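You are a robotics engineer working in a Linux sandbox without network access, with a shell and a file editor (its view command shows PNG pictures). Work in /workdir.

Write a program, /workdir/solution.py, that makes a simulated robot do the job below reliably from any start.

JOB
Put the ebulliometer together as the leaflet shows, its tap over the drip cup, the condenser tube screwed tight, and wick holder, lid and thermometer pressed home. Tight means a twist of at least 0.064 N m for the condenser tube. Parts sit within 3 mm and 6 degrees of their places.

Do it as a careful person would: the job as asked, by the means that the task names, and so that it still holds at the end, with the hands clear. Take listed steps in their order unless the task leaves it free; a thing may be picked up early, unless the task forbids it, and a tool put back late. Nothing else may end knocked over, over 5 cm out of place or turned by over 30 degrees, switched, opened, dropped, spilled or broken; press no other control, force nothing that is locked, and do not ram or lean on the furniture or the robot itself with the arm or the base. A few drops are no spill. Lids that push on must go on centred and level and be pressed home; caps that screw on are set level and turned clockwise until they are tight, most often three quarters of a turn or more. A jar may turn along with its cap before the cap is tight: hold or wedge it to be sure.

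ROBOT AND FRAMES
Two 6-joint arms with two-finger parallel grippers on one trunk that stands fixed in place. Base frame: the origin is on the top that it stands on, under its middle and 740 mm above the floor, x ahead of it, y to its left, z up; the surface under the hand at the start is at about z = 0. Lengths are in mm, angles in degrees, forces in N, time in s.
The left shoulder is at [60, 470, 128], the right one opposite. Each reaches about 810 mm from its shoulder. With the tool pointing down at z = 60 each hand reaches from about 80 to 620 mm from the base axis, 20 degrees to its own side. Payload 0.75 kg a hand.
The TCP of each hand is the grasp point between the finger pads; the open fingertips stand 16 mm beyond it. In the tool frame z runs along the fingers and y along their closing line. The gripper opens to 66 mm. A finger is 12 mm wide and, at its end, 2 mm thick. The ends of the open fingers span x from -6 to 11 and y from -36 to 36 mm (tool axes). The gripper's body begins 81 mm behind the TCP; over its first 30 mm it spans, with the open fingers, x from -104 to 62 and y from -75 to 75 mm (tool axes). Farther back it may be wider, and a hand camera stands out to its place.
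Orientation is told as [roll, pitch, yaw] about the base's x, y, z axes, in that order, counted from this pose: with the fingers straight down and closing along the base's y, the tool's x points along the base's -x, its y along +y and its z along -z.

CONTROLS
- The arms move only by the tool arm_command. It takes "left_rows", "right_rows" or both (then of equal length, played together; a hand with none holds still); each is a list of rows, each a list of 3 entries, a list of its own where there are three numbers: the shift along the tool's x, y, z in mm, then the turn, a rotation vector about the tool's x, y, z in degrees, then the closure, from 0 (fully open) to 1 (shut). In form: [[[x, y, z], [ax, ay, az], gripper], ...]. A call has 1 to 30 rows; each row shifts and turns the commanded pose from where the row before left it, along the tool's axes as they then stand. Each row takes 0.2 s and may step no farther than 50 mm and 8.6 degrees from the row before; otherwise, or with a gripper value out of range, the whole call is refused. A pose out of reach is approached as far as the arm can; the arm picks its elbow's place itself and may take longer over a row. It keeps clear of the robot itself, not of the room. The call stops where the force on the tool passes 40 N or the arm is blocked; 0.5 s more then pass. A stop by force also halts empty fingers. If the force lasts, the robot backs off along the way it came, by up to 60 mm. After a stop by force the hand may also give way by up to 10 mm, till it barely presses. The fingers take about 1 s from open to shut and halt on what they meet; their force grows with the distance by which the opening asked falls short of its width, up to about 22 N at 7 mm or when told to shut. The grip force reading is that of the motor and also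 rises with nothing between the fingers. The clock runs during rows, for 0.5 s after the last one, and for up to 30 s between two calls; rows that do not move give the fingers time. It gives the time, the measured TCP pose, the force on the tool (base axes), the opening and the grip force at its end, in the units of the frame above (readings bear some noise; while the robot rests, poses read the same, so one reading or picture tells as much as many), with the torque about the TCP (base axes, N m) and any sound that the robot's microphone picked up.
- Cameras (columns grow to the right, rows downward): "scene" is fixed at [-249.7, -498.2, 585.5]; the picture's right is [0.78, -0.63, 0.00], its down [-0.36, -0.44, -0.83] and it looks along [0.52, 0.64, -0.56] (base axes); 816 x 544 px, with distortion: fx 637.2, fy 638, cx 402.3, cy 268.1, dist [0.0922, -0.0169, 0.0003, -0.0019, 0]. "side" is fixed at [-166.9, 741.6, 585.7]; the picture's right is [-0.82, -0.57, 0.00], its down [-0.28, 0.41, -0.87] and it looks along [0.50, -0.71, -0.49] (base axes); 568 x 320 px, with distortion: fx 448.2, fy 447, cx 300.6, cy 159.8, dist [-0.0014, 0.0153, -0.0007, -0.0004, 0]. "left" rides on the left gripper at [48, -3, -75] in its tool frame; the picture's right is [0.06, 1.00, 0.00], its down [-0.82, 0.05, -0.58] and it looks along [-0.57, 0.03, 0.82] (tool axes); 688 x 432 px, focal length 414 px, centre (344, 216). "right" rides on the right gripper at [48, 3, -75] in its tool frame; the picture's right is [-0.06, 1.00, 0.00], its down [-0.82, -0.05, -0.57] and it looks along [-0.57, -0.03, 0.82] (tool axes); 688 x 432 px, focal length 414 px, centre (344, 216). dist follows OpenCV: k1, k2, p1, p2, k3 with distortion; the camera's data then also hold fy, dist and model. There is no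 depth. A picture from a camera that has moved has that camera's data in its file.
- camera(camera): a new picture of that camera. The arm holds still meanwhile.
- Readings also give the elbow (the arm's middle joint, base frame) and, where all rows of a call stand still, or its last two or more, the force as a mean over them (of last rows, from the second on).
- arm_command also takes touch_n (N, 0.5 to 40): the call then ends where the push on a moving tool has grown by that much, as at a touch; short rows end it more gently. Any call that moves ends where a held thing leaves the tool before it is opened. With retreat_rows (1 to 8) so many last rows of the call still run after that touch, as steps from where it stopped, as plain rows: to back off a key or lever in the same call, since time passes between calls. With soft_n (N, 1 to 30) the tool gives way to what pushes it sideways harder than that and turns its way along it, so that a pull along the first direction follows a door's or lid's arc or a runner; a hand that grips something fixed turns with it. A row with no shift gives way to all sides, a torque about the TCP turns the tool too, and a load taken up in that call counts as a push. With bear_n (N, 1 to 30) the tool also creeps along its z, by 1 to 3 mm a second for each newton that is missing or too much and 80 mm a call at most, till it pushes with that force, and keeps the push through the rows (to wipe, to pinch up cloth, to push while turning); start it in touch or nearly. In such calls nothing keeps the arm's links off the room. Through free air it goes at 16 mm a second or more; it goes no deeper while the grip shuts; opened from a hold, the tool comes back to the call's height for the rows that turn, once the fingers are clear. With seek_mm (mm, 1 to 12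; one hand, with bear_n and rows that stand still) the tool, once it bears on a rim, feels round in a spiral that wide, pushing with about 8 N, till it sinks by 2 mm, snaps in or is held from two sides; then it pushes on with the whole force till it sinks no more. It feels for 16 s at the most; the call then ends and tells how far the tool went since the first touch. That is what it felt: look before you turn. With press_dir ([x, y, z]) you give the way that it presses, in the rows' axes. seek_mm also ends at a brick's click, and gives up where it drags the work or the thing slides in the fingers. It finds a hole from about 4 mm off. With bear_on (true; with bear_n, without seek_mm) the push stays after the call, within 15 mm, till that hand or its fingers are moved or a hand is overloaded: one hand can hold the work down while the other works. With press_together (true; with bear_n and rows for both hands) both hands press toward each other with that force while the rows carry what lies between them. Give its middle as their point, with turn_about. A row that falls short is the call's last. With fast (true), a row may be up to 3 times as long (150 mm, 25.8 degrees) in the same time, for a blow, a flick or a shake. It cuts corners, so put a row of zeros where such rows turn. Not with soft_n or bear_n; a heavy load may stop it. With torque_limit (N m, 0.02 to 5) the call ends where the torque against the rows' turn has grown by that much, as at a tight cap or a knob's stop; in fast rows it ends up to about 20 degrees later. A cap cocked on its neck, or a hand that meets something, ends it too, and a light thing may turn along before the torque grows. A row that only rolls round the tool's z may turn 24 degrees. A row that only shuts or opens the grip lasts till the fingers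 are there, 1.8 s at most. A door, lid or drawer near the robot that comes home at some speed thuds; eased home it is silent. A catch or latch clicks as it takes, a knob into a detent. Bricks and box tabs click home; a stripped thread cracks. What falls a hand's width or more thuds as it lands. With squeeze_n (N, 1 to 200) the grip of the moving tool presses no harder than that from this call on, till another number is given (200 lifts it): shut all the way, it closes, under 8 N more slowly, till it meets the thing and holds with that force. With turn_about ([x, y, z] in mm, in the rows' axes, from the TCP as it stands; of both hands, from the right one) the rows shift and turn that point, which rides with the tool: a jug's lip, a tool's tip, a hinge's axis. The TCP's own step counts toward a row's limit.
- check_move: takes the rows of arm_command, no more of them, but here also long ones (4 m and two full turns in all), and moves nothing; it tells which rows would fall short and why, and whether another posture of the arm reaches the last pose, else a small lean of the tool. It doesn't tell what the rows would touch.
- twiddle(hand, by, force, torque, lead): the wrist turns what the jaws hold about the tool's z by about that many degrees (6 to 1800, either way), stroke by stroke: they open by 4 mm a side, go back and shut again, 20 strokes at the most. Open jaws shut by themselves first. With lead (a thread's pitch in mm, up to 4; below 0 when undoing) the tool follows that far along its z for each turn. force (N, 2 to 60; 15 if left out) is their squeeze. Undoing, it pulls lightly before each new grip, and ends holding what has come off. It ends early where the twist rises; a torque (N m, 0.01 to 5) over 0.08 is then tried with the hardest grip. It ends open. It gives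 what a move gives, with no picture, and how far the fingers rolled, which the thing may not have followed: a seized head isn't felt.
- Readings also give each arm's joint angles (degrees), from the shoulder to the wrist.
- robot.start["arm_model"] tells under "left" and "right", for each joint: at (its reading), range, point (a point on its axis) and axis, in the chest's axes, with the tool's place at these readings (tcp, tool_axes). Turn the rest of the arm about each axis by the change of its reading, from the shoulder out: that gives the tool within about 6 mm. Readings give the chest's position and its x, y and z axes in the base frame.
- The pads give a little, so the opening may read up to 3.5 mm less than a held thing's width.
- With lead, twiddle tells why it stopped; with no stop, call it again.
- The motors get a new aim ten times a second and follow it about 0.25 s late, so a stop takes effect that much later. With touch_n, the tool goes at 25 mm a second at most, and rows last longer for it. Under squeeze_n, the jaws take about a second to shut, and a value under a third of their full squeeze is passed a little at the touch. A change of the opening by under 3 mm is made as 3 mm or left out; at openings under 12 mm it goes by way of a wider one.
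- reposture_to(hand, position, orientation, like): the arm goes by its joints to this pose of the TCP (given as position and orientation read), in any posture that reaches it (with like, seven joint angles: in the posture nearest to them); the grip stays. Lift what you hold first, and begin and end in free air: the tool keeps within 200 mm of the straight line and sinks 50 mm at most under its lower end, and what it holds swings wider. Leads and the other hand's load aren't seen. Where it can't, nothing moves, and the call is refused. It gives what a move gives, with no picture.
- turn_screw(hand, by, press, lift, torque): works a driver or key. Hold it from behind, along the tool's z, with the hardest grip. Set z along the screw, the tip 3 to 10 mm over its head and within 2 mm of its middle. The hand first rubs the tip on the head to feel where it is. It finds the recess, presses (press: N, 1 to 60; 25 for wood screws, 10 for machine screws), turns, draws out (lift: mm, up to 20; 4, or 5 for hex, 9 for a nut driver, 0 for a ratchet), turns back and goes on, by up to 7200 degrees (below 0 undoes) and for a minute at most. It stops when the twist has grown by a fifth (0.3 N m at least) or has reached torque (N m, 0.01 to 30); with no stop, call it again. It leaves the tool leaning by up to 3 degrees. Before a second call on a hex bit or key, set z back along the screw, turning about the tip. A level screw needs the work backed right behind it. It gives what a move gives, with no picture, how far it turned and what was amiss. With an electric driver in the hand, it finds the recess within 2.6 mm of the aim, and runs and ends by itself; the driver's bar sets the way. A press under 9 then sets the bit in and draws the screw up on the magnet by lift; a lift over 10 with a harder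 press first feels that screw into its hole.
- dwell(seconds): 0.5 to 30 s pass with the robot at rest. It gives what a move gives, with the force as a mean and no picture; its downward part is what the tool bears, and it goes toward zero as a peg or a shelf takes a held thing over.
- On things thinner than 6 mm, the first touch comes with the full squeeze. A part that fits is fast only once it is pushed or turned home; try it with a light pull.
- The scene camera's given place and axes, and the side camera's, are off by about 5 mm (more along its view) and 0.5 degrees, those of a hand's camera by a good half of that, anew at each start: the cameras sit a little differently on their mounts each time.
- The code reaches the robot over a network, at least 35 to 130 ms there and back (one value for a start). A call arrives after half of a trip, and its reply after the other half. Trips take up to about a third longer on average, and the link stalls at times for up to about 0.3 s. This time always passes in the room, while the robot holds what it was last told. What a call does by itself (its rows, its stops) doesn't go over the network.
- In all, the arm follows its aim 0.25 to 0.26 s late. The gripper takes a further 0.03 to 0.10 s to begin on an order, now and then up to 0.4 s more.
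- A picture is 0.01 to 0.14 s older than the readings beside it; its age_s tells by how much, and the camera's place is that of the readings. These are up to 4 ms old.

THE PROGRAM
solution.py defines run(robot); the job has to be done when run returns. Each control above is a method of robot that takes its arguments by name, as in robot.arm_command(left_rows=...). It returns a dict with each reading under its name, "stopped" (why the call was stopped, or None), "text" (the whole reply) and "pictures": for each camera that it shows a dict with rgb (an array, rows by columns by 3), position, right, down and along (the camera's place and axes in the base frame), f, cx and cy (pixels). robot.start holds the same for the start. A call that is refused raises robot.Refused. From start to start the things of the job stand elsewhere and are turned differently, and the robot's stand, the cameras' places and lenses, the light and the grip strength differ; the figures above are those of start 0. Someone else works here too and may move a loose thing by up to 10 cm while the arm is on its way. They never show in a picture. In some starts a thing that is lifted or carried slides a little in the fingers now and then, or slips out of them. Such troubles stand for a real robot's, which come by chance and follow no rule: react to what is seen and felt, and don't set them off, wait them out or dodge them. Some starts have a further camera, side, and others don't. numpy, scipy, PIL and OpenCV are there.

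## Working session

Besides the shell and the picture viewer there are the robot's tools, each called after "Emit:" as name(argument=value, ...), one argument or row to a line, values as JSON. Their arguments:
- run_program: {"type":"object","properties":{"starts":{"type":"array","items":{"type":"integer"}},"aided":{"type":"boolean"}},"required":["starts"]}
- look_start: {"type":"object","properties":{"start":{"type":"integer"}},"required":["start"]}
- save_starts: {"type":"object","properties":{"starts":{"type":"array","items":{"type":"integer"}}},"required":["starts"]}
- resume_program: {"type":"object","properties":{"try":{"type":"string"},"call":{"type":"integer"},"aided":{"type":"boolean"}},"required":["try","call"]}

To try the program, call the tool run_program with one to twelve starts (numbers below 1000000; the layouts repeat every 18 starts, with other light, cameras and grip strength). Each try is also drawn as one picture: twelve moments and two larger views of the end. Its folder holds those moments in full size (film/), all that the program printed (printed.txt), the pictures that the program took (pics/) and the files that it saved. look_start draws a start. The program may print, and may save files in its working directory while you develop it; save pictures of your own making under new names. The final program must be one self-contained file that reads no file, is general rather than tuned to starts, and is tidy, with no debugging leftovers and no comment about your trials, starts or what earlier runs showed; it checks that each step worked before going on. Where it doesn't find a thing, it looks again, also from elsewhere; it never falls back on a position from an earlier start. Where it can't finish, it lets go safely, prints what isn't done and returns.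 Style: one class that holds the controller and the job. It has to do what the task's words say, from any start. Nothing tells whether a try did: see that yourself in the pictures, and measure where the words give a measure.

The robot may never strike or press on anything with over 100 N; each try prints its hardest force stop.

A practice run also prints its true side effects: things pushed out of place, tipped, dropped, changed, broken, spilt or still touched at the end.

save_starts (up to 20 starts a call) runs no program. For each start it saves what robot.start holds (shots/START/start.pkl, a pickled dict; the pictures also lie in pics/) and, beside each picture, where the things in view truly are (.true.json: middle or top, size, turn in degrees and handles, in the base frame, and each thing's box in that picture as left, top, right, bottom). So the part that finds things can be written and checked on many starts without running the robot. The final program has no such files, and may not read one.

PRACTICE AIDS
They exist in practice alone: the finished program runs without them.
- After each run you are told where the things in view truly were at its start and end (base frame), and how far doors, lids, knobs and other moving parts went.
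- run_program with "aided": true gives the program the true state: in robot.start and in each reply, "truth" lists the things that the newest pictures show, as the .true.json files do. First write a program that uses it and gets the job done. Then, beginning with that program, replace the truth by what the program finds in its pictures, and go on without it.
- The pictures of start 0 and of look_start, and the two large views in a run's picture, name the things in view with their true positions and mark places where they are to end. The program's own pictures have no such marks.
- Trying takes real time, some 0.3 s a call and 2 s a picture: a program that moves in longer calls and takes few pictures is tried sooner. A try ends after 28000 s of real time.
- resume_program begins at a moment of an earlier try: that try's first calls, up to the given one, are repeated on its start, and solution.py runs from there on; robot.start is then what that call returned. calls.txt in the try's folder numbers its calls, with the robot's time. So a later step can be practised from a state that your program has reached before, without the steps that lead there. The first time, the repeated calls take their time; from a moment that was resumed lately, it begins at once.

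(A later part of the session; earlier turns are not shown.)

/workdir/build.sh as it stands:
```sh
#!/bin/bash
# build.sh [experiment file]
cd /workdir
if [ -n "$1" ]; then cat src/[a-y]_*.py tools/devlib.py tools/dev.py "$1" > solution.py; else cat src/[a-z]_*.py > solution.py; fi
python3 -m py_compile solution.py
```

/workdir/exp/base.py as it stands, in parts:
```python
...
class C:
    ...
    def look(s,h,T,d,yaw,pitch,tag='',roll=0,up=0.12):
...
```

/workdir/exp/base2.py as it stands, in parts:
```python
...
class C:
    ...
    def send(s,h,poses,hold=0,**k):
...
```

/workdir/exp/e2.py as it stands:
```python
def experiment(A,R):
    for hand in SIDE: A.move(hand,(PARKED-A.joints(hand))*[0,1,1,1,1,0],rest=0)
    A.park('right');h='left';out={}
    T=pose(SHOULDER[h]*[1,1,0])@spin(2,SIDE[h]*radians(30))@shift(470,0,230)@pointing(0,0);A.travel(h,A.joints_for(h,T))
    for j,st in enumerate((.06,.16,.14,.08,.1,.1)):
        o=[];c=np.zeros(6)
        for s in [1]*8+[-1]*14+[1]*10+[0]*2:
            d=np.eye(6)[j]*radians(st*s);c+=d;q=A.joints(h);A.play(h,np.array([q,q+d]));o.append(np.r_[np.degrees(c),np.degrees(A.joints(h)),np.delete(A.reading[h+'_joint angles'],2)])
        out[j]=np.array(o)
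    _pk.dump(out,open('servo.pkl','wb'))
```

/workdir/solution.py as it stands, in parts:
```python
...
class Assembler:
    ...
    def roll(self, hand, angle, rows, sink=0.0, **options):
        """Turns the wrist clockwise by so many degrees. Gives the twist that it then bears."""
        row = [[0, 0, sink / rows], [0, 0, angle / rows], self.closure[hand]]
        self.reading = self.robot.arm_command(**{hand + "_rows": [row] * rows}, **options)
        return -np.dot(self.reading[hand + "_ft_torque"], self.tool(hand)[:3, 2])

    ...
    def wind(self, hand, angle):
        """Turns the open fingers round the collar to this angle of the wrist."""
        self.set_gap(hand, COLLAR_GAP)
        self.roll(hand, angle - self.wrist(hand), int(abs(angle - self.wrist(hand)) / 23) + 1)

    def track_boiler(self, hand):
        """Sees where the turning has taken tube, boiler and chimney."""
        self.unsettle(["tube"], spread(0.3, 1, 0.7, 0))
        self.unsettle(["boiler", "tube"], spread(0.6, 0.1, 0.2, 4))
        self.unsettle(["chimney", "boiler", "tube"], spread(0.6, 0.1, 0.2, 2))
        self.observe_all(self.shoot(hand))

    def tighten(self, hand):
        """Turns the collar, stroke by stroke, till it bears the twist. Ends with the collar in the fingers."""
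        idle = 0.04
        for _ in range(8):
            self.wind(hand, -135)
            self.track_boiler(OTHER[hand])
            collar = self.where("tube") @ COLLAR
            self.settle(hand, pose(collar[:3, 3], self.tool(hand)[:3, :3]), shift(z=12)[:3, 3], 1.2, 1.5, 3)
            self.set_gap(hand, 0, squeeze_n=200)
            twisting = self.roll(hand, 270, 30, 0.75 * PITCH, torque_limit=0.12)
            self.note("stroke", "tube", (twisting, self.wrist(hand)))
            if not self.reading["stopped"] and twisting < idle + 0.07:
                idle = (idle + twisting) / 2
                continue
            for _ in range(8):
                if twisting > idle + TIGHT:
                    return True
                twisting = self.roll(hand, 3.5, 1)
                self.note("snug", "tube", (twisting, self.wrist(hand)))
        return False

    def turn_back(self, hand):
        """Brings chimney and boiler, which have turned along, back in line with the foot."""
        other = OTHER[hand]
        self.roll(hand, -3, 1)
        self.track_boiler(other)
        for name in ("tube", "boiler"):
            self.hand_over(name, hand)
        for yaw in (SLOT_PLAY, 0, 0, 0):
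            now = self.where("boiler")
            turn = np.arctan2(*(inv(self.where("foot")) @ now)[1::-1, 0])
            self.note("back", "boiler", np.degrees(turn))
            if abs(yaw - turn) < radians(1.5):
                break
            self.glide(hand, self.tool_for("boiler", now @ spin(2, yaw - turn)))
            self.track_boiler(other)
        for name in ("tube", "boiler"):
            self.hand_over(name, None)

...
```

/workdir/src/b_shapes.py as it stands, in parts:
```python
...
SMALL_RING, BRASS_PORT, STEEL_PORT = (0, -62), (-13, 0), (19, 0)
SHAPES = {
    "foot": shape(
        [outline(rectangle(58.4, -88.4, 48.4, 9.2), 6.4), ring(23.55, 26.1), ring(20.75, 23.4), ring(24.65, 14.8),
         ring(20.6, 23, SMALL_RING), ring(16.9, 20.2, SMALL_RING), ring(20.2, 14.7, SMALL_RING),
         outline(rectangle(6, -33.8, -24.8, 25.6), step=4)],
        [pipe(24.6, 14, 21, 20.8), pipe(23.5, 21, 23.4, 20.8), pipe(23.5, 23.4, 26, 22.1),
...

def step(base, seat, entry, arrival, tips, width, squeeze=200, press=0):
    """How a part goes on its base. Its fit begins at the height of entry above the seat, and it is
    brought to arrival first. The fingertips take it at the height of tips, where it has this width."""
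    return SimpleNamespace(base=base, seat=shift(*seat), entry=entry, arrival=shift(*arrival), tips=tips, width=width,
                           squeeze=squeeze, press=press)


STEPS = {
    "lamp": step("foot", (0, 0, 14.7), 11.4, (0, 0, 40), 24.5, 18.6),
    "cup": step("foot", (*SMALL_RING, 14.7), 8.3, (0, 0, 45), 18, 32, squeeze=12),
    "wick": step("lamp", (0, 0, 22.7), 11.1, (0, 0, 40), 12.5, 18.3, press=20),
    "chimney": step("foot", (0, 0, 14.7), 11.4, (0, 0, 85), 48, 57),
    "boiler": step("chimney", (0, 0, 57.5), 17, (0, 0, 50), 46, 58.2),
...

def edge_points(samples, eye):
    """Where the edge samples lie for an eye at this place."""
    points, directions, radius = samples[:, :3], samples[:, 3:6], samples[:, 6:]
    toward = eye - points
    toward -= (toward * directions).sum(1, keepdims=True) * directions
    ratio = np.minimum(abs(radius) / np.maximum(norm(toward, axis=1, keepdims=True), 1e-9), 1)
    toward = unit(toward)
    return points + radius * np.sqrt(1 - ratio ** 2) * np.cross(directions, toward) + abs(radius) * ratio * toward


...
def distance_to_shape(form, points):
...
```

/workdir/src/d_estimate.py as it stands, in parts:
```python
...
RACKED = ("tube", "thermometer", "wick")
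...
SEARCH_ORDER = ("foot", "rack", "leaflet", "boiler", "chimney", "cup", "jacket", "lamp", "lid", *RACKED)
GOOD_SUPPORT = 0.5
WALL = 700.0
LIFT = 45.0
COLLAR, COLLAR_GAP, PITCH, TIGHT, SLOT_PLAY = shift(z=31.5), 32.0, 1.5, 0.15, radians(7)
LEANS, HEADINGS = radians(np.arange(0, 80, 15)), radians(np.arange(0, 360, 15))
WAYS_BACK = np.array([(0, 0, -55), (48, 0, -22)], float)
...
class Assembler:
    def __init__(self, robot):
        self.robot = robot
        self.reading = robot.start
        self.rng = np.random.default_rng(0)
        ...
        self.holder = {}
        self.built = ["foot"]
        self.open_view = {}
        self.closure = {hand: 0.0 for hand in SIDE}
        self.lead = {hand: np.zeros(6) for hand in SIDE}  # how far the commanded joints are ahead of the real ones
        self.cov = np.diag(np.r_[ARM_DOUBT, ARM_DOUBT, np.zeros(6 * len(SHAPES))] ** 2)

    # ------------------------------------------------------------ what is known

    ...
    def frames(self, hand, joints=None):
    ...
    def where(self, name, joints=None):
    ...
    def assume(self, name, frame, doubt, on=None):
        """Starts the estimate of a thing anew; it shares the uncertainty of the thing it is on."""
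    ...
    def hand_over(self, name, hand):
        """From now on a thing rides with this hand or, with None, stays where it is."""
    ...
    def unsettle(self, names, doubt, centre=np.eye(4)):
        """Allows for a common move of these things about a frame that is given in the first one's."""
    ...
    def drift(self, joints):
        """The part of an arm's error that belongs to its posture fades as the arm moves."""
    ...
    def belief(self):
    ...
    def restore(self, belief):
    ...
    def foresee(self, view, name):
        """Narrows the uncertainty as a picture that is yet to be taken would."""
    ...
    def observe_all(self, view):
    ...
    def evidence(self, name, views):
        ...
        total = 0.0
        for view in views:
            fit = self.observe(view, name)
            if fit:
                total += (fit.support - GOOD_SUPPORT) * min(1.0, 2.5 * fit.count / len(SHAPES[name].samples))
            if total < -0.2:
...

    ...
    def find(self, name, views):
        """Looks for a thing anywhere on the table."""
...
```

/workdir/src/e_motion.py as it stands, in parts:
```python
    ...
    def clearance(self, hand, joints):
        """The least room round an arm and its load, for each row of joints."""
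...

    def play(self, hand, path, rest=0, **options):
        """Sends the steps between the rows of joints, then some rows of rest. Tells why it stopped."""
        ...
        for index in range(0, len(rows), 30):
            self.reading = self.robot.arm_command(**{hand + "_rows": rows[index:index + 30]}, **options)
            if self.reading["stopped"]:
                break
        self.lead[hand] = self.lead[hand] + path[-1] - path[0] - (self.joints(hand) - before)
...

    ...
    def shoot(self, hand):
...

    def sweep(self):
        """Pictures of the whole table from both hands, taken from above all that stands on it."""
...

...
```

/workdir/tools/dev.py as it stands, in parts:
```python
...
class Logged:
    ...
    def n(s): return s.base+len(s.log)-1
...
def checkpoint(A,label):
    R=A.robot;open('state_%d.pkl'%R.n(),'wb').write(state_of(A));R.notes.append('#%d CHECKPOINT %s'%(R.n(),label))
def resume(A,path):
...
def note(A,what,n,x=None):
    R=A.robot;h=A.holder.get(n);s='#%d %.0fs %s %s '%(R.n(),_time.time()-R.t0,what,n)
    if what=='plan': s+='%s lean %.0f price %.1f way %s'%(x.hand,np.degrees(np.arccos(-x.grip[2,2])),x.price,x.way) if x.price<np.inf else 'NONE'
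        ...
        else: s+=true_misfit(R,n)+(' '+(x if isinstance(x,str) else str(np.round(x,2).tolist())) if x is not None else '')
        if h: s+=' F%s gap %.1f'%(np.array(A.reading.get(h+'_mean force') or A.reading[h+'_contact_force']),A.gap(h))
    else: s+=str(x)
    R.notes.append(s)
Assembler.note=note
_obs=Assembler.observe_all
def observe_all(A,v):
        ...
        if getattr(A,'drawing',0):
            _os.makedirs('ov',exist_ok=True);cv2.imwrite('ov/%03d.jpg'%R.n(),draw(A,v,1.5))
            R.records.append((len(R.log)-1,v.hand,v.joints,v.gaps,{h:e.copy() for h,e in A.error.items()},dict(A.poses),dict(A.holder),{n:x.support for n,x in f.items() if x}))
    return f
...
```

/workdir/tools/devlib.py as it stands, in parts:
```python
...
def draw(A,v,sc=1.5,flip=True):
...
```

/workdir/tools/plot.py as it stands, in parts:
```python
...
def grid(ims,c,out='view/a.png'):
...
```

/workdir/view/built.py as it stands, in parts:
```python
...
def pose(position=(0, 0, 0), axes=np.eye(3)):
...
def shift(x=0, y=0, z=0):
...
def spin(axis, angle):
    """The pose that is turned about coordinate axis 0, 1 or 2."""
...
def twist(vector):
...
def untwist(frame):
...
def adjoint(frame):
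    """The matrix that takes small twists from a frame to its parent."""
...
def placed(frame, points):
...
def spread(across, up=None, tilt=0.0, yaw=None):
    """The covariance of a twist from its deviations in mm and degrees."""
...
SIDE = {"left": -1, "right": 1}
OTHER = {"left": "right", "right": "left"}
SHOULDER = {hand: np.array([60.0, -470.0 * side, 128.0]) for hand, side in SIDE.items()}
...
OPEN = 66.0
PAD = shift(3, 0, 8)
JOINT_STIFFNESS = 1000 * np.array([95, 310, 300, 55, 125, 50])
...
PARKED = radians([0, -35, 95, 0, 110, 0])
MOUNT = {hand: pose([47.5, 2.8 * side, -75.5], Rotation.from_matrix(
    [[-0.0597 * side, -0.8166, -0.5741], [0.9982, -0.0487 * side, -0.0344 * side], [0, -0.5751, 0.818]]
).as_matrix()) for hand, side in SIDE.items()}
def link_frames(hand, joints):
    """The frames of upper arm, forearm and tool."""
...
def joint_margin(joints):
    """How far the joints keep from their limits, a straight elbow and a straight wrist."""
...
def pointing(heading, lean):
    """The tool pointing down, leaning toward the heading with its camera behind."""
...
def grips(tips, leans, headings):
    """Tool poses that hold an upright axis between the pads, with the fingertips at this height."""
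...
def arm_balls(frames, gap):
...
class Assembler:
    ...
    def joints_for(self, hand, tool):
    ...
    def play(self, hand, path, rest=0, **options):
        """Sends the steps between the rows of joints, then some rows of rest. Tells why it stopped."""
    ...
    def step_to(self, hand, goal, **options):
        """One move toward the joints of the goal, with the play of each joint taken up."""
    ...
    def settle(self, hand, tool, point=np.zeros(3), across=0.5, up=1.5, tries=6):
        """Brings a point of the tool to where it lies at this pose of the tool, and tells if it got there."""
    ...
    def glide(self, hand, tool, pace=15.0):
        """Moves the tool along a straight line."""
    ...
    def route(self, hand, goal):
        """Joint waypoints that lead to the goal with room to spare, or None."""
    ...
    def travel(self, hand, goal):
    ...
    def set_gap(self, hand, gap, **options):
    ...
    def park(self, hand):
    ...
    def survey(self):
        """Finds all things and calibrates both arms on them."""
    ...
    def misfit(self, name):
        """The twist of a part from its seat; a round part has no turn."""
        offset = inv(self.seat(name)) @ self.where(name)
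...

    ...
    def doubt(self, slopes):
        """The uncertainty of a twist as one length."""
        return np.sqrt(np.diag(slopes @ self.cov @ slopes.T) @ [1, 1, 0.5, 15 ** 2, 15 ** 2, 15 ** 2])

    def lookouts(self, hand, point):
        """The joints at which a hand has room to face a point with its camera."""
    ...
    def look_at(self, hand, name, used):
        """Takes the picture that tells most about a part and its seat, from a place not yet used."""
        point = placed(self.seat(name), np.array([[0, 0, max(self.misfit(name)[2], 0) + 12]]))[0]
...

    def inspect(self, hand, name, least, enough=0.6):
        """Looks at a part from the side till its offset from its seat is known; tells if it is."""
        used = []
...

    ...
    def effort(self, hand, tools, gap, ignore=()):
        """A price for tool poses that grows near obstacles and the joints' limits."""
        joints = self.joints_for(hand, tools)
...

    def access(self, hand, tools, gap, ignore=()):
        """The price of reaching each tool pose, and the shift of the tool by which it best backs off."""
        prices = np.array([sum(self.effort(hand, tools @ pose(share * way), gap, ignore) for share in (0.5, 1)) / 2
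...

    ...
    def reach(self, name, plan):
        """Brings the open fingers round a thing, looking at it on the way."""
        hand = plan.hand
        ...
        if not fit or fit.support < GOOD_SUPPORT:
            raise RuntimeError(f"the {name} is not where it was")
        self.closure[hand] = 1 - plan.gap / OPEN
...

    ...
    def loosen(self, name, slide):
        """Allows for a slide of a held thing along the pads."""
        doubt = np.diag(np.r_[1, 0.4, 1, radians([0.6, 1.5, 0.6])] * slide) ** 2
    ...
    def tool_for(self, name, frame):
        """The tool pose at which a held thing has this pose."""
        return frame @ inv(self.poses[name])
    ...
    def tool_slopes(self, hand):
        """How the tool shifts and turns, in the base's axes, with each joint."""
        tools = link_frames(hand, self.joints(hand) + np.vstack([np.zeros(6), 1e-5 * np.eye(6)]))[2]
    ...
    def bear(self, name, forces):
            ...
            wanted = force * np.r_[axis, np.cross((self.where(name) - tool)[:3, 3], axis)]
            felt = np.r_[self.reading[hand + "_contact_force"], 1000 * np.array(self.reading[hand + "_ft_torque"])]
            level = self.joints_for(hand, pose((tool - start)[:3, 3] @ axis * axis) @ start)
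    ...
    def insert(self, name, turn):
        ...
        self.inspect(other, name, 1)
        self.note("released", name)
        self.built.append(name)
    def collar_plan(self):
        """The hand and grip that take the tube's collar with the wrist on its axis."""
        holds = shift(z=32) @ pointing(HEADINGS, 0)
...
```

View /workdir/runs/015_start1/film.png

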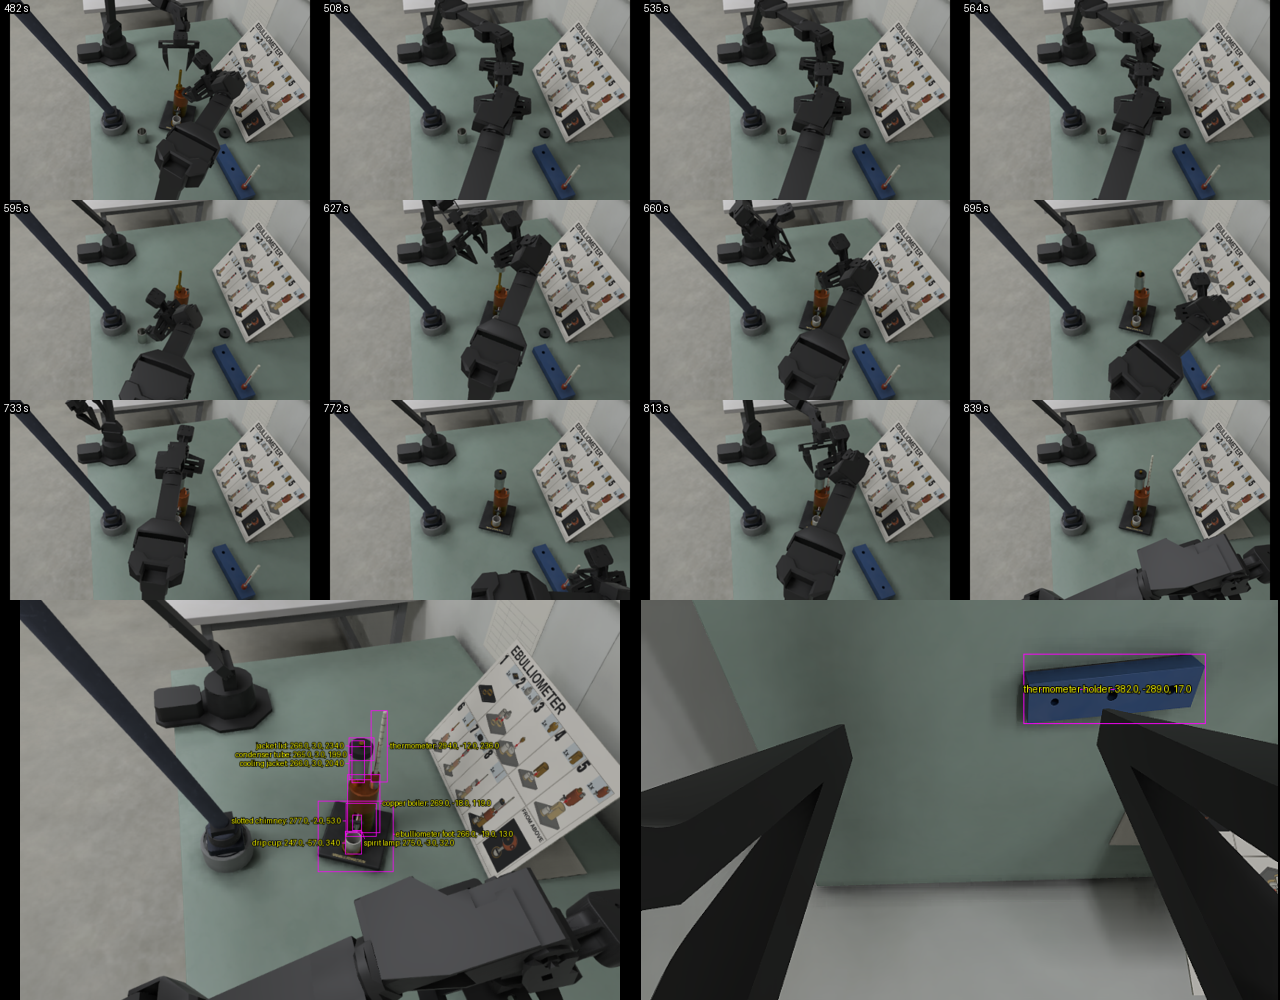

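```bash
cd /workdir; cat > src/f_skills.py <<'EOF'

    # ------------------------------------------------------------ watching a part

    def seat(self, name):
        return self.where(STEPS[name].base) @ STEPS[name].seat

    def misfit(self, name):
        """The twist of a part from its seat; a round part has no turn."""
        offset = inv(self.seat(name)) @ self.where(name)
        yaw = 0 if SHAPES[name].round else np.arctan2(offset[1, 0], offset[0, 0])
        return np.r_[offset[:3, 3], -offset[1, 2], offset[0, 2], yaw]

    def misfit_slopes(self, name):
        base = STEPS[name].base
        return self.slopes(name) - adjoint(inv(self.where(name)) @ self.where(base)) @ self.slopes(base)

    def doubt(self, slopes):
        """The uncertainty of a twist as one length."""
        return np.sqrt(np.diag(slopes @ self.cov @ slopes.T) @ [1, 1, 0.4, 8 ** 2, 8 ** 2, 15 ** 2])

    def look_at(self, hand, name, used):
        """Takes the picture that tells most about a part and its seat, from a place not yet used."""
        point = placed(self.seat(name), np.array([[0, 0, max(self.misfit(name)[2], 0) + 12]]))[0]
        options = [joints for joints in self.lookouts(hand, point, (14, 27, 42), (170, 220, 290, 380))
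                   if all(norm(joints - other) > 0.35 for other in used)]
        before, slopes, doubts = self.belief(), self.misfit_slopes(name), []
        for joints in options:
            view = SimpleNamespace(**vars(self.open_view[hand]))
            view.joints = {hand: joints, OTHER[hand]: self.joints(OTHER[hand])}
            view.gaps = {side: self.gap(side) for side in SIDE}
            self.drift(view.joints)
            self.foresee(view, STEPS[name].base)
            self.foresee(view, name)
            doubts.append(self.doubt(slopes) * (1 + 0.03 * norm(joints - self.joints(hand))))
            self.restore(before)
        for index in np.argsort(doubts)[:4]:
            if self.route(hand, options[index]):
                used.append(options[index])
                self.travel(hand, options[index])
                return self.look(hand)

    def inspect(self, hand, name, enough, least=1):
        """Looks at a part from the side till its offset from its seat is known; tells if it is."""
        used = []
        for count in range(4):
            if count >= least and self.doubt(self.misfit_slopes(name)) < enough:
                return True
            self.look_at(hand, name, used)
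        return self.doubt(self.misfit_slopes(name)) < enough + 0.5

    # ------------------------------------------------------------ planning a grip

    def effort(self, hand, tools, gap, ignore=()):
        """A price for tool poses that grows near obstacles and the joints' limits."""
        joints = self.joints_for(hand, tools)
        margin = np.degrees(joint_margin(joints))
        prices = np.full(margin.shape, np.inf)
        reached = margin > 1.5
        if reached.any():
            balls = arm_balls(self.frames(hand, joints[reached]), gap)
            room = self.room(hand, balls, ignore, PARKED)
            crowding = (np.exp(-room.clip(0) / (1 + 0.3 * balls[..., 3])) * balls[..., 3] / 4).sum(-1)
            prices[reached] = np.where(room.min(-1) > -1, crowding + 6 * np.exp(-margin[reached] / 9), np.inf)
        return prices

    def access(self, hand, tools, gap, ignore=()):
        """The price of reaching each tool pose, and the shift of the tool by which it best backs off."""
        prices = np.array([sum(self.effort(hand, tools @ pose(share * way), gap, ignore) for share in (0.5, 1)) / 2
                           for way in WAYS_BACK])
        return self.effort(hand, tools, gap, ignore) + prices.min(0), WAYS_BACK[prices.argmin(0)]

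    def plan(self, name, start, goal, arrival, any_turn):
        """The hand and grip that take a part best from one pose to another, and its turn there."""
        gap, best = min(OPEN, STEPS[name].width + 22), SimpleNamespace(price=np.inf)
        holds = grips(STEPS[name].tips, LEANS[:, None], HEADINGS)
        for hand in SIDE:
            taking, ways = self.access(hand, start @ holds, gap)
            taking += self.effort(hand, shift(z=LIFT) @ start @ holds, gap, [name]) + 0.8 * LEANS[:, None] ** 2
            leaving = self.access(hand, goal @ holds, gap, [name])[0] + self.effort(hand, goal @ arrival @ holds, gap, [name])
            if name == "chimney":
                taking[:, abs(np.cos(HEADINGS)) > 0.85] = np.inf  # a finger would be on the slot
            for turn in range(len(HEADINGS) if any_turn else 1):
                prices = taking + np.roll(leaving, -turn, 1)
                index = np.unravel_index(prices.argmin(), prices.shape)
                if prices[index] < best.price:
                    best = SimpleNamespace(price=prices[index], hand=hand, grip=holds[index], way=ways[index], gap=gap,
                                           turn=spin(2, HEADINGS[turn]))
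        return best

    def plan_fitting(self, name, start):
        return self.plan(name, start, self.seat(name), STEPS[name].arrival, SHAPES[name].round)

    def plan_stopover(self, name):
        """A free place on the table by way of which a part gets to its seat, with the grip that takes it there."""
        spots = np.array([(x, y, 40, 40) for x in range(140, 420, 30) for y in range(-210, 211, 30)], float)
        room = np.minimum(*(self.room(hand, spots, [name], PARKED) for hand in SIDE))
        room = np.minimum(*(self.room(hand, spots + [0, 0, 60, 0], [name], PARKED) for hand in SIDE))
        apart = np.min([distance_to_shape(SHAPES[other], placed(inv(self.where(other)), spots[:, :3] * [1, 1, 0.2]))
                        for other in self.poses if other != name], 0)
        merit = np.minimum(apart, 110) - 0.15 * norm(spots[:, :2] - (230, 0), axis=1)
        best = (np.inf, None, None)
        for index in np.argsort(-merit)[:12:4]:
            for yaw in [0] if SHAPES[name].round else HEADINGS[::4]:
                spot = shift(*spots[index, :2]) @ spin(2, yaw)
                plan = self.plan(name, self.where(name), spot, shift(z=LIFT), SHAPES[name].round)
                if plan.price < best[0]:
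                    kept, self.poses[name] = self.poses[name], spot
                    price = plan.price + self.plan_fitting(name, spot).price
                    self.poses[name] = kept
                    best = min(best, (price, spot, plan), key=lambda option: option[0])
            if best[0] < 25:
                break
        return best

    # ------------------------------------------------------------ taking and leaving

    def reach(self, name, plan):
        """Brings the open fingers round a thing, looking at it on the way."""
        hand = plan.hand
        self.park(OTHER[hand])
        self.travel(hand, self.joints_for(hand, self.where(name) @ plan.grip @ pose(plan.way)))
        self.unsettle([name], spread(1.5, 0.2))
        self.confirm(hand, name)
        self.closure[hand] = 1 - plan.gap / OPEN
        for share in (0.6, 0.35, 0.15):
            self.step_to(hand, self.joints_for(hand, self.where(name) @ plan.grip @ pose(share * plan.way)), pace=15, rest=0)
        self.settle(hand, self.where(name) @ plan.grip, PAD[:3, 3], 1.5, 1.5, 3)
        self.confirm(hand, name)
        self.settle(hand, self.where(name) @ plan.grip, PAD[:3, 3], 1.1, 1.1, 4)

    def confirm(self, hand, name):
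        fit = self.look(hand)[name]
        if not fit or fit.support < GOOD_SUPPORT:
            self.lost.add(name)
            raise RuntimeError(f"the {name} is not where it was")

    def check_grip(self, name):
        if abs(self.gap(self.holder[name]) - STEPS[name].width + 1.2) > 4:
            raise RuntimeError(f"the fingers do not hold the {name}")

    def take(self, name, plan):
        hand = plan.hand
        self.note("plan", name, plan)
        self.reach(name, plan)
        self.origin[name] = self.where(name)
        self.hand_over(name, hand)
        self.set_gap(hand, 0, squeeze_n=STEPS[name].squeeze)
        self.poses[name] = shift(y=-(self.poses[name] @ plan.grip @ PAD)[1, 3]) @ self.poses[name]
        self.loosen(name, 0.5)
        self.check_grip(name)
        self.glide(hand, shift(z=LIFT) @ self.tool(hand), pace=8)
        self.check_grip(name)

    def loosen(self, name, slide):
        """Allows for a slide of a held thing along the pads."""
        doubt = np.diag(np.r_[1, 0.4, 1, radians([0.6, 1.5, 0.6])] * slide) ** 2
        self.unsettle([name], doubt, inv(self.poses[name]) @ PAD)

    def carry(self, name, frame):
        """Brings a held thing to a pose and sees how it then sits in the fingers."""
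        hand = self.holder[name]
        self.travel(hand, self.joints_for(hand, self.tool_for(name, frame)))
        self.check_grip(name)
        self.loosen(name, 2.5)
        self.look(hand)

    def release(self, name):
        hand = self.holder[name]
        self.bear(name, [2, 0])
        self.hand_over(name, None)
        self.set_gap(hand, min(OPEN, STEPS[name].width + 22))
        self.back_off(hand)
        self.unsettle([name], spread(1.2, 1.5, 1.5, 0 if SHAPES[name].round else 2))

    def back_off(self, hand):
        way = self.access(hand, self.tool(hand)[None], self.gap(hand))[1][0]
        self.glide(hand, self.tool(hand) @ pose(way), pace=10)
        self.set_gap(hand, OPEN)

    def put_down(self, name, frame):
        self.carry(name, shift(z=LIFT) @ frame)
        self.glide(self.holder[name], self.tool_for(name, shift(z=25) @ frame))
        self.feed(name, frame, 20 if name in RACKED else 4)
        self.release(name)

    # ------------------------------------------------------------ fitting

    def tool_for(self, name, frame):
        """The tool pose at which a held thing has this pose."""
        return frame @ inv(self.poses[name])

    def feed(self, name, seat, entry):
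        """Lowers a held part along the axis of a seat, in small steps, till it rests on something.
        Above the entry it is steered; below, the fit guides it."""
        hand, behind, height = self.holder[name], 0.0, (inv(seat) @ self.where(name))[2, 3]
        while height > -6 and behind < 12:
            stride = 3.0 if height > entry - 5 else np.clip(height - 8, 3, 12)
            aim = seat @ shift(z=height - stride)
            if height < entry - 4:
                aim = pose(-stride * seat[:3, 2]) @ self.where(name)
            self.step_to(hand, self.joints_for(hand, self.tool_for(name, aim)), pace=15, rest=0)
            self.check_grip(name)
            sunk = height - (inv(seat) @ self.where(name))[2, 3]
            behind, height = max(behind + stride - sunk, 0), height - sunk
            self.note("feed", name, behind)
            if behind > 3.2 and sunk < 1 and height < entry + 3:
                self.bear(name, [8])
                sunk = height - (inv(seat) @ self.where(name))[2, 3]
                behind, height = 0.0, height - sunk
                if sunk < 1.5:
                    return

    def tool_slopes(self, hand):
        """How the tool shifts and turns, in the base's axes, with each joint."""
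        tools = link_frames(hand, self.joints(hand) + np.vstack([np.zeros(6), 1e-5 * np.eye(6)]))[2]
        return np.c_[tools[1:, :3, 3] - tools[0, :3, 3], untwist(tools[1:] @ inv(tools[0]))[:, 3:]] / 1e-5

    def bear(self, name, forces):
        """Pushes a held part straight down with each force in turn, by straining the soft joints."""
        hand = self.holder[name]
        start = self.tool(hand)
        for force in forces:
            tool, joints = self.tool(hand), self.joints(hand)
            wanted = force * np.r_[Z, np.cross((self.where(name) - tool)[:3, 3], Z)]
            felt = np.r_[self.reading[hand + "_contact_force"], 1000 * np.array(self.reading[hand + "_ft_torque"])]
            level = self.joints_for(hand, shift(z=tool[2, 3] - start[2, 3]) @ start)
            self.play(hand, np.linspace(joints, level + self.tool_slopes(hand) @ (felt - wanted) / JOINT_STIFFNESS, 3), rest=1)
            self.lead[hand] = np.zeros(6)
            self.note("bear", name, force)

    def press(self, name):
        """Pushes harder and harder till the part snaps home."""
        for force in range(12, 37, 4):
            if not self.snapped:
                self.bear(name, [force])

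    def insert(self, name, turn):
        """Lowers a held part into its seat while the other hand watches; tries anew where it sticks."""
        hand, rule = self.holder[name], STEPS[name]
        other = OTHER[hand]
        self.carry(name, self.seat(name) @ rule.arrival @ turn)
        self.unsettle(self.built, spread(1.5, 0, 0, 0.7))
        if not self.inspect(other, name, 1.3):
            raise RuntimeError(f"the {name} or its seat does not show")
        self.note("arrived", name)
        for aside in NUDGES:
            self.glide(hand, self.tool_for(name, self.seat(name) @ shift(z=rule.entry + 11) @ turn), pace=10)
            self.loosen(name, 0.4)
            self.look(other)
            self.inspect(other, name, 0.58)
            self.note("hover", name)
            self.snapped = False
            self.feed(name, self.seat(name) @ shift(*aside) @ turn, rule.entry)
            self.loosen(name, 1)
            self.look(other)
            self.note("fed", name)
            if rule.press and self.misfit(name)[2] < rule.entry - 2.5:
                self.press(name)
                self.loosen(name, 1)
                self.look(other)
                self.note("pressed", name)
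            if self.snapped if rule.press else self.misfit(name)[2] < rule.rest + 2.5:
                return
            self.bear(name, [0])
            self.glide(hand, shift(z=rule.entry + 11 - self.misfit(name)[2]) @ self.tool(hand), pace=8)
            self.check_grip(name)
            self.loosen(name, 1.5)
            self.unsettle(self.built, spread(1, 0, 0, 0.5))
        raise RuntimeError(f"the {name} does not go in")

    def is_seated(self, name, rest=0.0):
        misfit = self.misfit(name)
        return norm(misfit[:2]) < 3.2 and abs(misfit[2] - rest) < 2 and norm(misfit[3:5]) < radians(5) and abs(misfit[5]) < radians(9)

    def fit_part(self, name):
        if name not in self.holder:
            plan = self.plan_fitting(name, self.where(name))
            if plan.price > 20 and name not in RACKED:
                price, spot, first = self.plan_stopover(name)
                if price < plan.price:
                    self.take(name, first)
                    self.put_down(name, spot @ first.turn)
                    plan = self.plan_fitting(name, self.where(name))
            if plan.price == np.inf:
                raise RuntimeError(f"no hand can take the {name} to its seat")
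            self.turn = plan.turn
            self.take(name, plan)
        other = OTHER[self.holder[name]]
        self.insert(name, self.turn)
        self.release(name)
        self.unsettle(self.built + [name], spread(1, 0, 0, 0.5))
        self.look(other)
        seen = self.inspect(other, name, 0.8, least=0)
        self.note("released", name)
        if not seen:
            self.lost.add(name)
        if not seen or not self.is_seated(name, STEPS[name].rest):
            raise RuntimeError(f"the {name} is not in its seat")
        self.built.append(name)

    # ------------------------------------------------------------ screwing

    def plan_collar(self):
        """The hand and grip that take the tube's collar with the wrist on its axis."""
        holds = COLLAR @ pointing(HEADINGS, 0)
        best = SimpleNamespace(price=np.inf)
        for hand in SIDE:
            prices, ways = self.access(hand, self.where("tube") @ holds, COLLAR_GAP)
            index = prices.argmin()
            if prices[index] < best.price:
                best = SimpleNamespace(price=prices[index], hand=hand, grip=holds[index], way=ways[index], gap=COLLAR_GAP)
        if best.price == np.inf:
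            raise RuntimeError("no hand reaches the tube's collar")
        return best

    def roll(self, hand, angle, rows, sink=0.0, **options):
        """Turns the wrist clockwise by so many degrees. Gives the twist that it then bears."""
        self.send(hand, [[[0, 0, sink / rows], [0, 0, angle / rows], self.closure[hand]]] * rows, **options)
        return -np.dot(self.reading[hand + "_ft_torque"], self.tool(hand)[:3, 2])

    def wrist(self, hand):
        return SIDE[hand] * self.reading[hand + "_joint angles"][-1]

    def wind(self, hand, angle):
        """Turns the open fingers round the collar to this angle of the wrist."""
        self.set_gap(hand, COLLAR_GAP)
        self.roll(hand, angle - self.wrist(hand), int(abs(angle - self.wrist(hand)) / 23) + 1)

    def track_boiler(self, hand):
        """Sees where the turning has taken tube, boiler and chimney."""
        self.unsettle(["tube"], spread(0.3, 1, 0.7, 0))
        self.unsettle(["boiler", "tube"], spread(0.6, 0.1, 0.2, 4))
        self.unsettle(["chimney", "boiler", "tube"], spread(0.6, 0.1, 0.2, 2))
        self.look(hand)

    def tighten(self, hand):
        """Turns the collar, stroke by stroke, till it bears the twist. Ends with the collar in the fingers."""
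        idle = 0.04
        for _ in range(8):
            self.wind(hand, -135)
            self.track_boiler(OTHER[hand])
            collar = self.where("tube") @ COLLAR
            self.settle(hand, pose(collar[:3, 3], self.tool(hand)[:3, :3]), 12 * Z, 1.2, 1.5, 3)
            self.set_gap(hand, 0, squeeze_n=200)
            twisting = self.roll(hand, 270, 30, 0.75 * PITCH, torque_limit=0.12)
            self.note("stroke", "tube", (twisting, self.wrist(hand)))
            if not self.reading["stopped"] and twisting < idle + 0.07:
                idle = (idle + twisting) / 2
                continue
            for _ in range(8):
                if twisting > idle + TIGHT:
                    return True
                twisting = self.roll(hand, 3, 1)
                self.note("snug", "tube", (twisting, self.wrist(hand)))
        return False

    def turn_back(self, hand):
        """Brings chimney and boiler, which have turned along, back in line with the foot."""
        other = OTHER[hand]
        self.roll(hand, -3, 1)
        self.track_boiler(other)
        for name in ("tube", "boiler"):
            self.hand_over(name, hand)
        for yaw in (SLOT_PLAY, 0, 0, 0):
            now = self.where("boiler")
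            turn = np.arctan2(*(inv(self.where("foot")) @ now)[1::-1, 0])
            self.note("back", "boiler", np.degrees(turn))
            if yaw == 0 and abs(turn) < radians(1.5):
                break
            self.glide(hand, self.tool_for("boiler", now @ spin(2, yaw - turn)))
            self.track_boiler(other)
        for name in ("tube", "boiler"):
            self.hand_over(name, None)

    def screw_tube(self):
        plan = self.plan_collar()
        self.note("plan", "tube", plan)
        self.reach("tube", plan)
        hand, wrist = plan.hand, self.wrist(plan.hand)
        self.look_at(OTHER[hand], "tube", [])
        tight = self.tighten(hand)
        self.turn_back(hand)
        self.wind(hand, wrist)
        self.back_off(hand)
        self.track_boiler(OTHER[hand])
        self.inspect(OTHER[hand], "tube", 0.8)
        for name in ("chimney", "boiler", "tube"):
            self.note("screwed", name)
        if not tight or not self.is_seated("tube"):
            raise RuntimeError("the tube is not screwed home")

    # ------------------------------------------------------------ the whole job

    def recover(self):
        """Frees the hands after a mishap and finds again what has gone astray."""
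        for name, hand in list(self.holder.items()):
            if name in self.built or abs(self.gap(hand) - STEPS[name].width + 1.2) > 4:
                self.hand_over(name, None)
                if name not in self.built:
                    self.lost.add(name)
        for hand in SIDE:
            if hand not in self.holder.values() and self.gap(hand) < OPEN - 2:
                self.set_gap(hand, min(OPEN, self.gap(hand) + 15))
                self.back_off(hand)
        for name in SEARCH_ORDER:
            if name in self.lost and name not in self.holder:
                self.relocate(name)

    def attempt(self, action, *arguments):
        for _ in range(5):
            try:
                self.recover()
                action(*arguments)
                return True
            except (RuntimeError, self.robot.Refused) as trouble:
                print(f"Trying again: {trouble}.")
                self.note("TROUBLE", "", trouble)
        return False

    def withdraw(self):
        """Puts back what is still held and takes the hands away."""
        for name in list(self.holder):
            self.attempt(self.put_down, name, self.origin[name])
        for hand in SIDE:
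            self.attempt(self.park, hand)

    def assemble(self):
        self.survey()
        to_do = [(f"fitting the {name}", self.fit_part, name) for name in STEPS]
        to_do.insert(list(STEPS).index("tube") + 1, ("screwing the tube tight", self.screw_tube))
        while to_do and self.attempt(*to_do[0][1:]):
            to_do.pop(0)
            self.note("CHECKPOINT", "")
        self.withdraw()
        print("Not done: " + ", ".join(entry[0] for entry in to_do) + "." if to_do else "The ebulliometer is assembled.")

    def note(self, *words):
        pass
EOF
python3 - <<'EOF'
p='/workdir/src/f_skills.py';s=open(p).read()
s=s.replace('''        room = np.minimum(*(self.room(hand, spots, [name], PARKED) for hand in SIDE))
        room = np.minimum(*(self.room(hand, spots + [0, 0, 60, 0], [name], PARKED) for hand in SIDE))
''','').replace("[(x, y, 40, 40) for x in","[(x, y, 8) for x in").replace("spots[:, :3] * [1, 1, 0.2]","spots")
s=s.replace("taking[:, abs(np.cos(HEADINGS)) > 0.85] = np.inf  # a finger would be on the slot","taking[:, abs(np.cos(HEADINGS)) > 0.8] = np.inf  # a finger would be on the slot")
open(p,'w').write(s)
EOF
python3 - <<'EOF'
import numpy as np
# which tool axis closes, in the part frame, for heading h: y axis = (-sin h, cos h); the slot faces -y
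for h in (0,45,90): print(h,np.round([-np.sin(np.radians(h)),np.cos(np.radians(h))],2))
EOF
```

```text
0 [-0.  1.]
45 [-0.71  0.71]
90 [-1.  0.]
```

```bash
cd /workdir; python3 - <<'EOF'
p='src/e_motion.py';s=open(p).read()
s=s.replace('''    def play(self, hand, path''','''    def send(self, hand, rows, **options):
        self.reading = self.robot.arm_command(**{hand + "_rows": rows}, **options)
        self.snapped |= "snap" in str(self.reading.get("heard"))
        return self.reading["stopped"]

    def play(self, hand, path''')
s=s.replace('''            self.reading = self.robot.arm_command(**{hand + "_rows": rows[index:index + 30]}, **options)
            if self.reading["stopped"]:
''','''            if self.send(hand, rows[index:index + 30], **options):
''')
s=s.replace('''    def sweep(self):''','''    def look(self, hand):
        return self.observe_all(self.shoot(hand))

    def lookouts(self, hand, point, dips, distances):
        """The joints at which a hand has room to face a point with its camera."""
        heading, dip, distance = (grid.ravel() for grid in np.meshgrid(HEADINGS, radians(dips), distances))
        tools = pointing(heading, radians(55) - dip)
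        cameras = tools @ MOUNT[hand]
        tools[:, :3, 3] = point - cameras[:, :3, 3] - distance[:, None] * cameras[:, :3, 2]
        joints = self.joints_for(hand, tools)
        joints = joints[joint_margin(joints) > radians(4)]
        return joints[self.clearance(hand, joints) > 28]

    def views_round(self, point):
        """Pictures of the table round a point, from directions as unlike as the free hands allow."""
        views, eyes = [], []
        for hand in sorted(SIDE.keys() - self.holder.values(), key=lambda side: norm(SHOULDER[side] - point)):
            if OTHER[hand] not in self.holder.values():
                self.park(OTHER[hand])
            options = self.lookouts(hand, point, (40, 55, 70), (330, 400))
            for _ in range(2 if len(options) else 0):
                places = self.frames(hand, options)[3][:, :3, 3]
                index = np.argmax(np.min([norm(places - eye, axis=1) for eye in eyes or [point]], 0) + 0.5 * places[:, 2])
                if self.route(hand, options[index]):
                    self.travel(hand, options[index])
                    views.append(self.shoot(hand))
                eyes.append(places[index])
        return views

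    def relocate(self, name):
        """Finds again a thing that has been moved or dropped, and with it all that stands on it."""
        last = self.poses.pop(name, None)
        riders = {"foot": self.built[1:], "rack": [part for part in RACKED if part not in self.origin]}.get(name, [])
        offsets = {rider: inv(last) @ self.poses.pop(rider) for rider in riders if rider in self.poses}
        views = [] if last is None else self.views_round(last[:3, 3] * [1, 1, 0])
        found = self.find(name, views) or self.find(name, views + self.sweep())
        if not found and last is not None:
            self.assume(name, last, spread(5, tilt=3))
        for rider, offset in offsets.items():
            self.assume(rider, self.poses[name] @ offset, spread(0.7, 0.3, 0.5), name)
        if not found:
            raise RuntimeError(f"the {name} is nowhere to be seen")
        self.lost.discard(name)

    def sweep(self):''')
s=s.replace('''        for view in views:
            self.observe_all(view)
        return views
''','''        for view in views:
            self.observe_all(view)
        self.lost = SHAPES.keys() - self.poses.keys() - {"leaflet"}
''')
open(p,'w').write(s)
p='src/d_estimate.py';s=open(p).read()
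s=s.replace('''        self.open_view = {}
''','''        self.open_view = {}
        self.lost = set()
        self.origin = {}  # where each part was picked up
        self.turn = np.eye(4)  # how the part in hand is to be turned on its seat
        self.snapped = False
''')
s=s.replace('''LIFT = 45.0
''','''LIFT = 45.0
NUDGES = [(0, 0), (0, 0), (1.2, 0), (-0.6, 1), (-0.6, -1)]
''')
open(p,'w').write(s)
p='src/b_shapes.py';s=open(p).read()
old=s[s.index('def step(base'):s.index('def edge_points(')]
new='''def step(base, seat, entry, arrival, tips, width, squeeze=200, press=False, rest=0.0):
    """How a part goes on its base. It is brought to the arrival first, its fit begins at the height of
    entry, and it is let go at that of rest, all from its seat. The fingertips take it at the height
    of tips, where it has this width."""
    return SimpleNamespace(base=base, seat=shift(*seat), entry=entry, arrival=shift(*arrival), tips=tips, width=width,
                           squeeze=squeeze, press=press, rest=rest)


STEPS = {
    "lamp": step("foot", (0, 0, 14.7), 11.4, (0, 0, 40), 24.5, 18.6),
    "cup": step("foot", (*SMALL_RING, 14.7), 8.3, (0, 0, 45), 18, 32, squeeze=12),
    "wick": step("lamp", (0, 0, 23), 11.1, (0, 0, 40), 12.5, 18.3, press=True),
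    "chimney": step("foot", (0, 0, 15), 11.4, (0, 0, 85), 48, 57.3),
    "boiler": step("chimney", (0, 0, 57.1), 17, (0, 0, 50), 46, 58.4),
    "tube": step("boiler", (*BRASS_PORT, 74.6), 12.6, (0, 0, 40), 65, 9.6, rest=4.6),
    "jacket": step("tube", (0, 0, 26.3), 76.1, (0, 0, 108), 36, 35.8),
    "lid": step("jacket", (0, 0, 54.3), 14, (0, 0, 58), 2.5, 43, press=True),
    "thermometer": step("boiler", (*STEEL_PORT, 74.6), 18.4, (30, 0, 35), 112, 7, press=True),
}


'''
s=s.replace(old,new)
open(p,'w').write(s)
p='tools/dev.py';s=open(p).read()
s=s.replace("""    R=A.robot;h=A.holder.get(n);s=""","""    if what=='CHECKPOINT': return checkpoint(A,str(A.built))
    R=A.robot;h=A.holder.get(n);s=""")
s=s.replace("    R.notes.append(s)\n","    R.notes.append(s);open('notes.txt','w').write('\\n'.join(R.notes)+'\\n')\n")
open(p,'w').write(s)
EOF
cat > src/z_run.py <<'EOF'


def run(robot):
    Assembler(robot).assemble()
EOF
cat > exp/full.py <<'EOF'
def experiment(A,R):
    s=A.survey
    def survey(): s();R.notes.clear();A.drawing=2;print('lost',A.lost);checkpoint(A,'survey')
    A.survey=survey;A.assemble()
EOF
python3 - <<'EOF'
p='/workdir/tools/dev.py';s=open(p).read()
s=s.replace("            _os.makedirs('ov',exist_ok=True);cv2.imwrite('ov/%03d.jpg'%R.n(),draw(A,v,1.5))\n","")
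open(p,'w').write(s)
EOF
./build.sh exp/full.py
```

```text
(no output)
```

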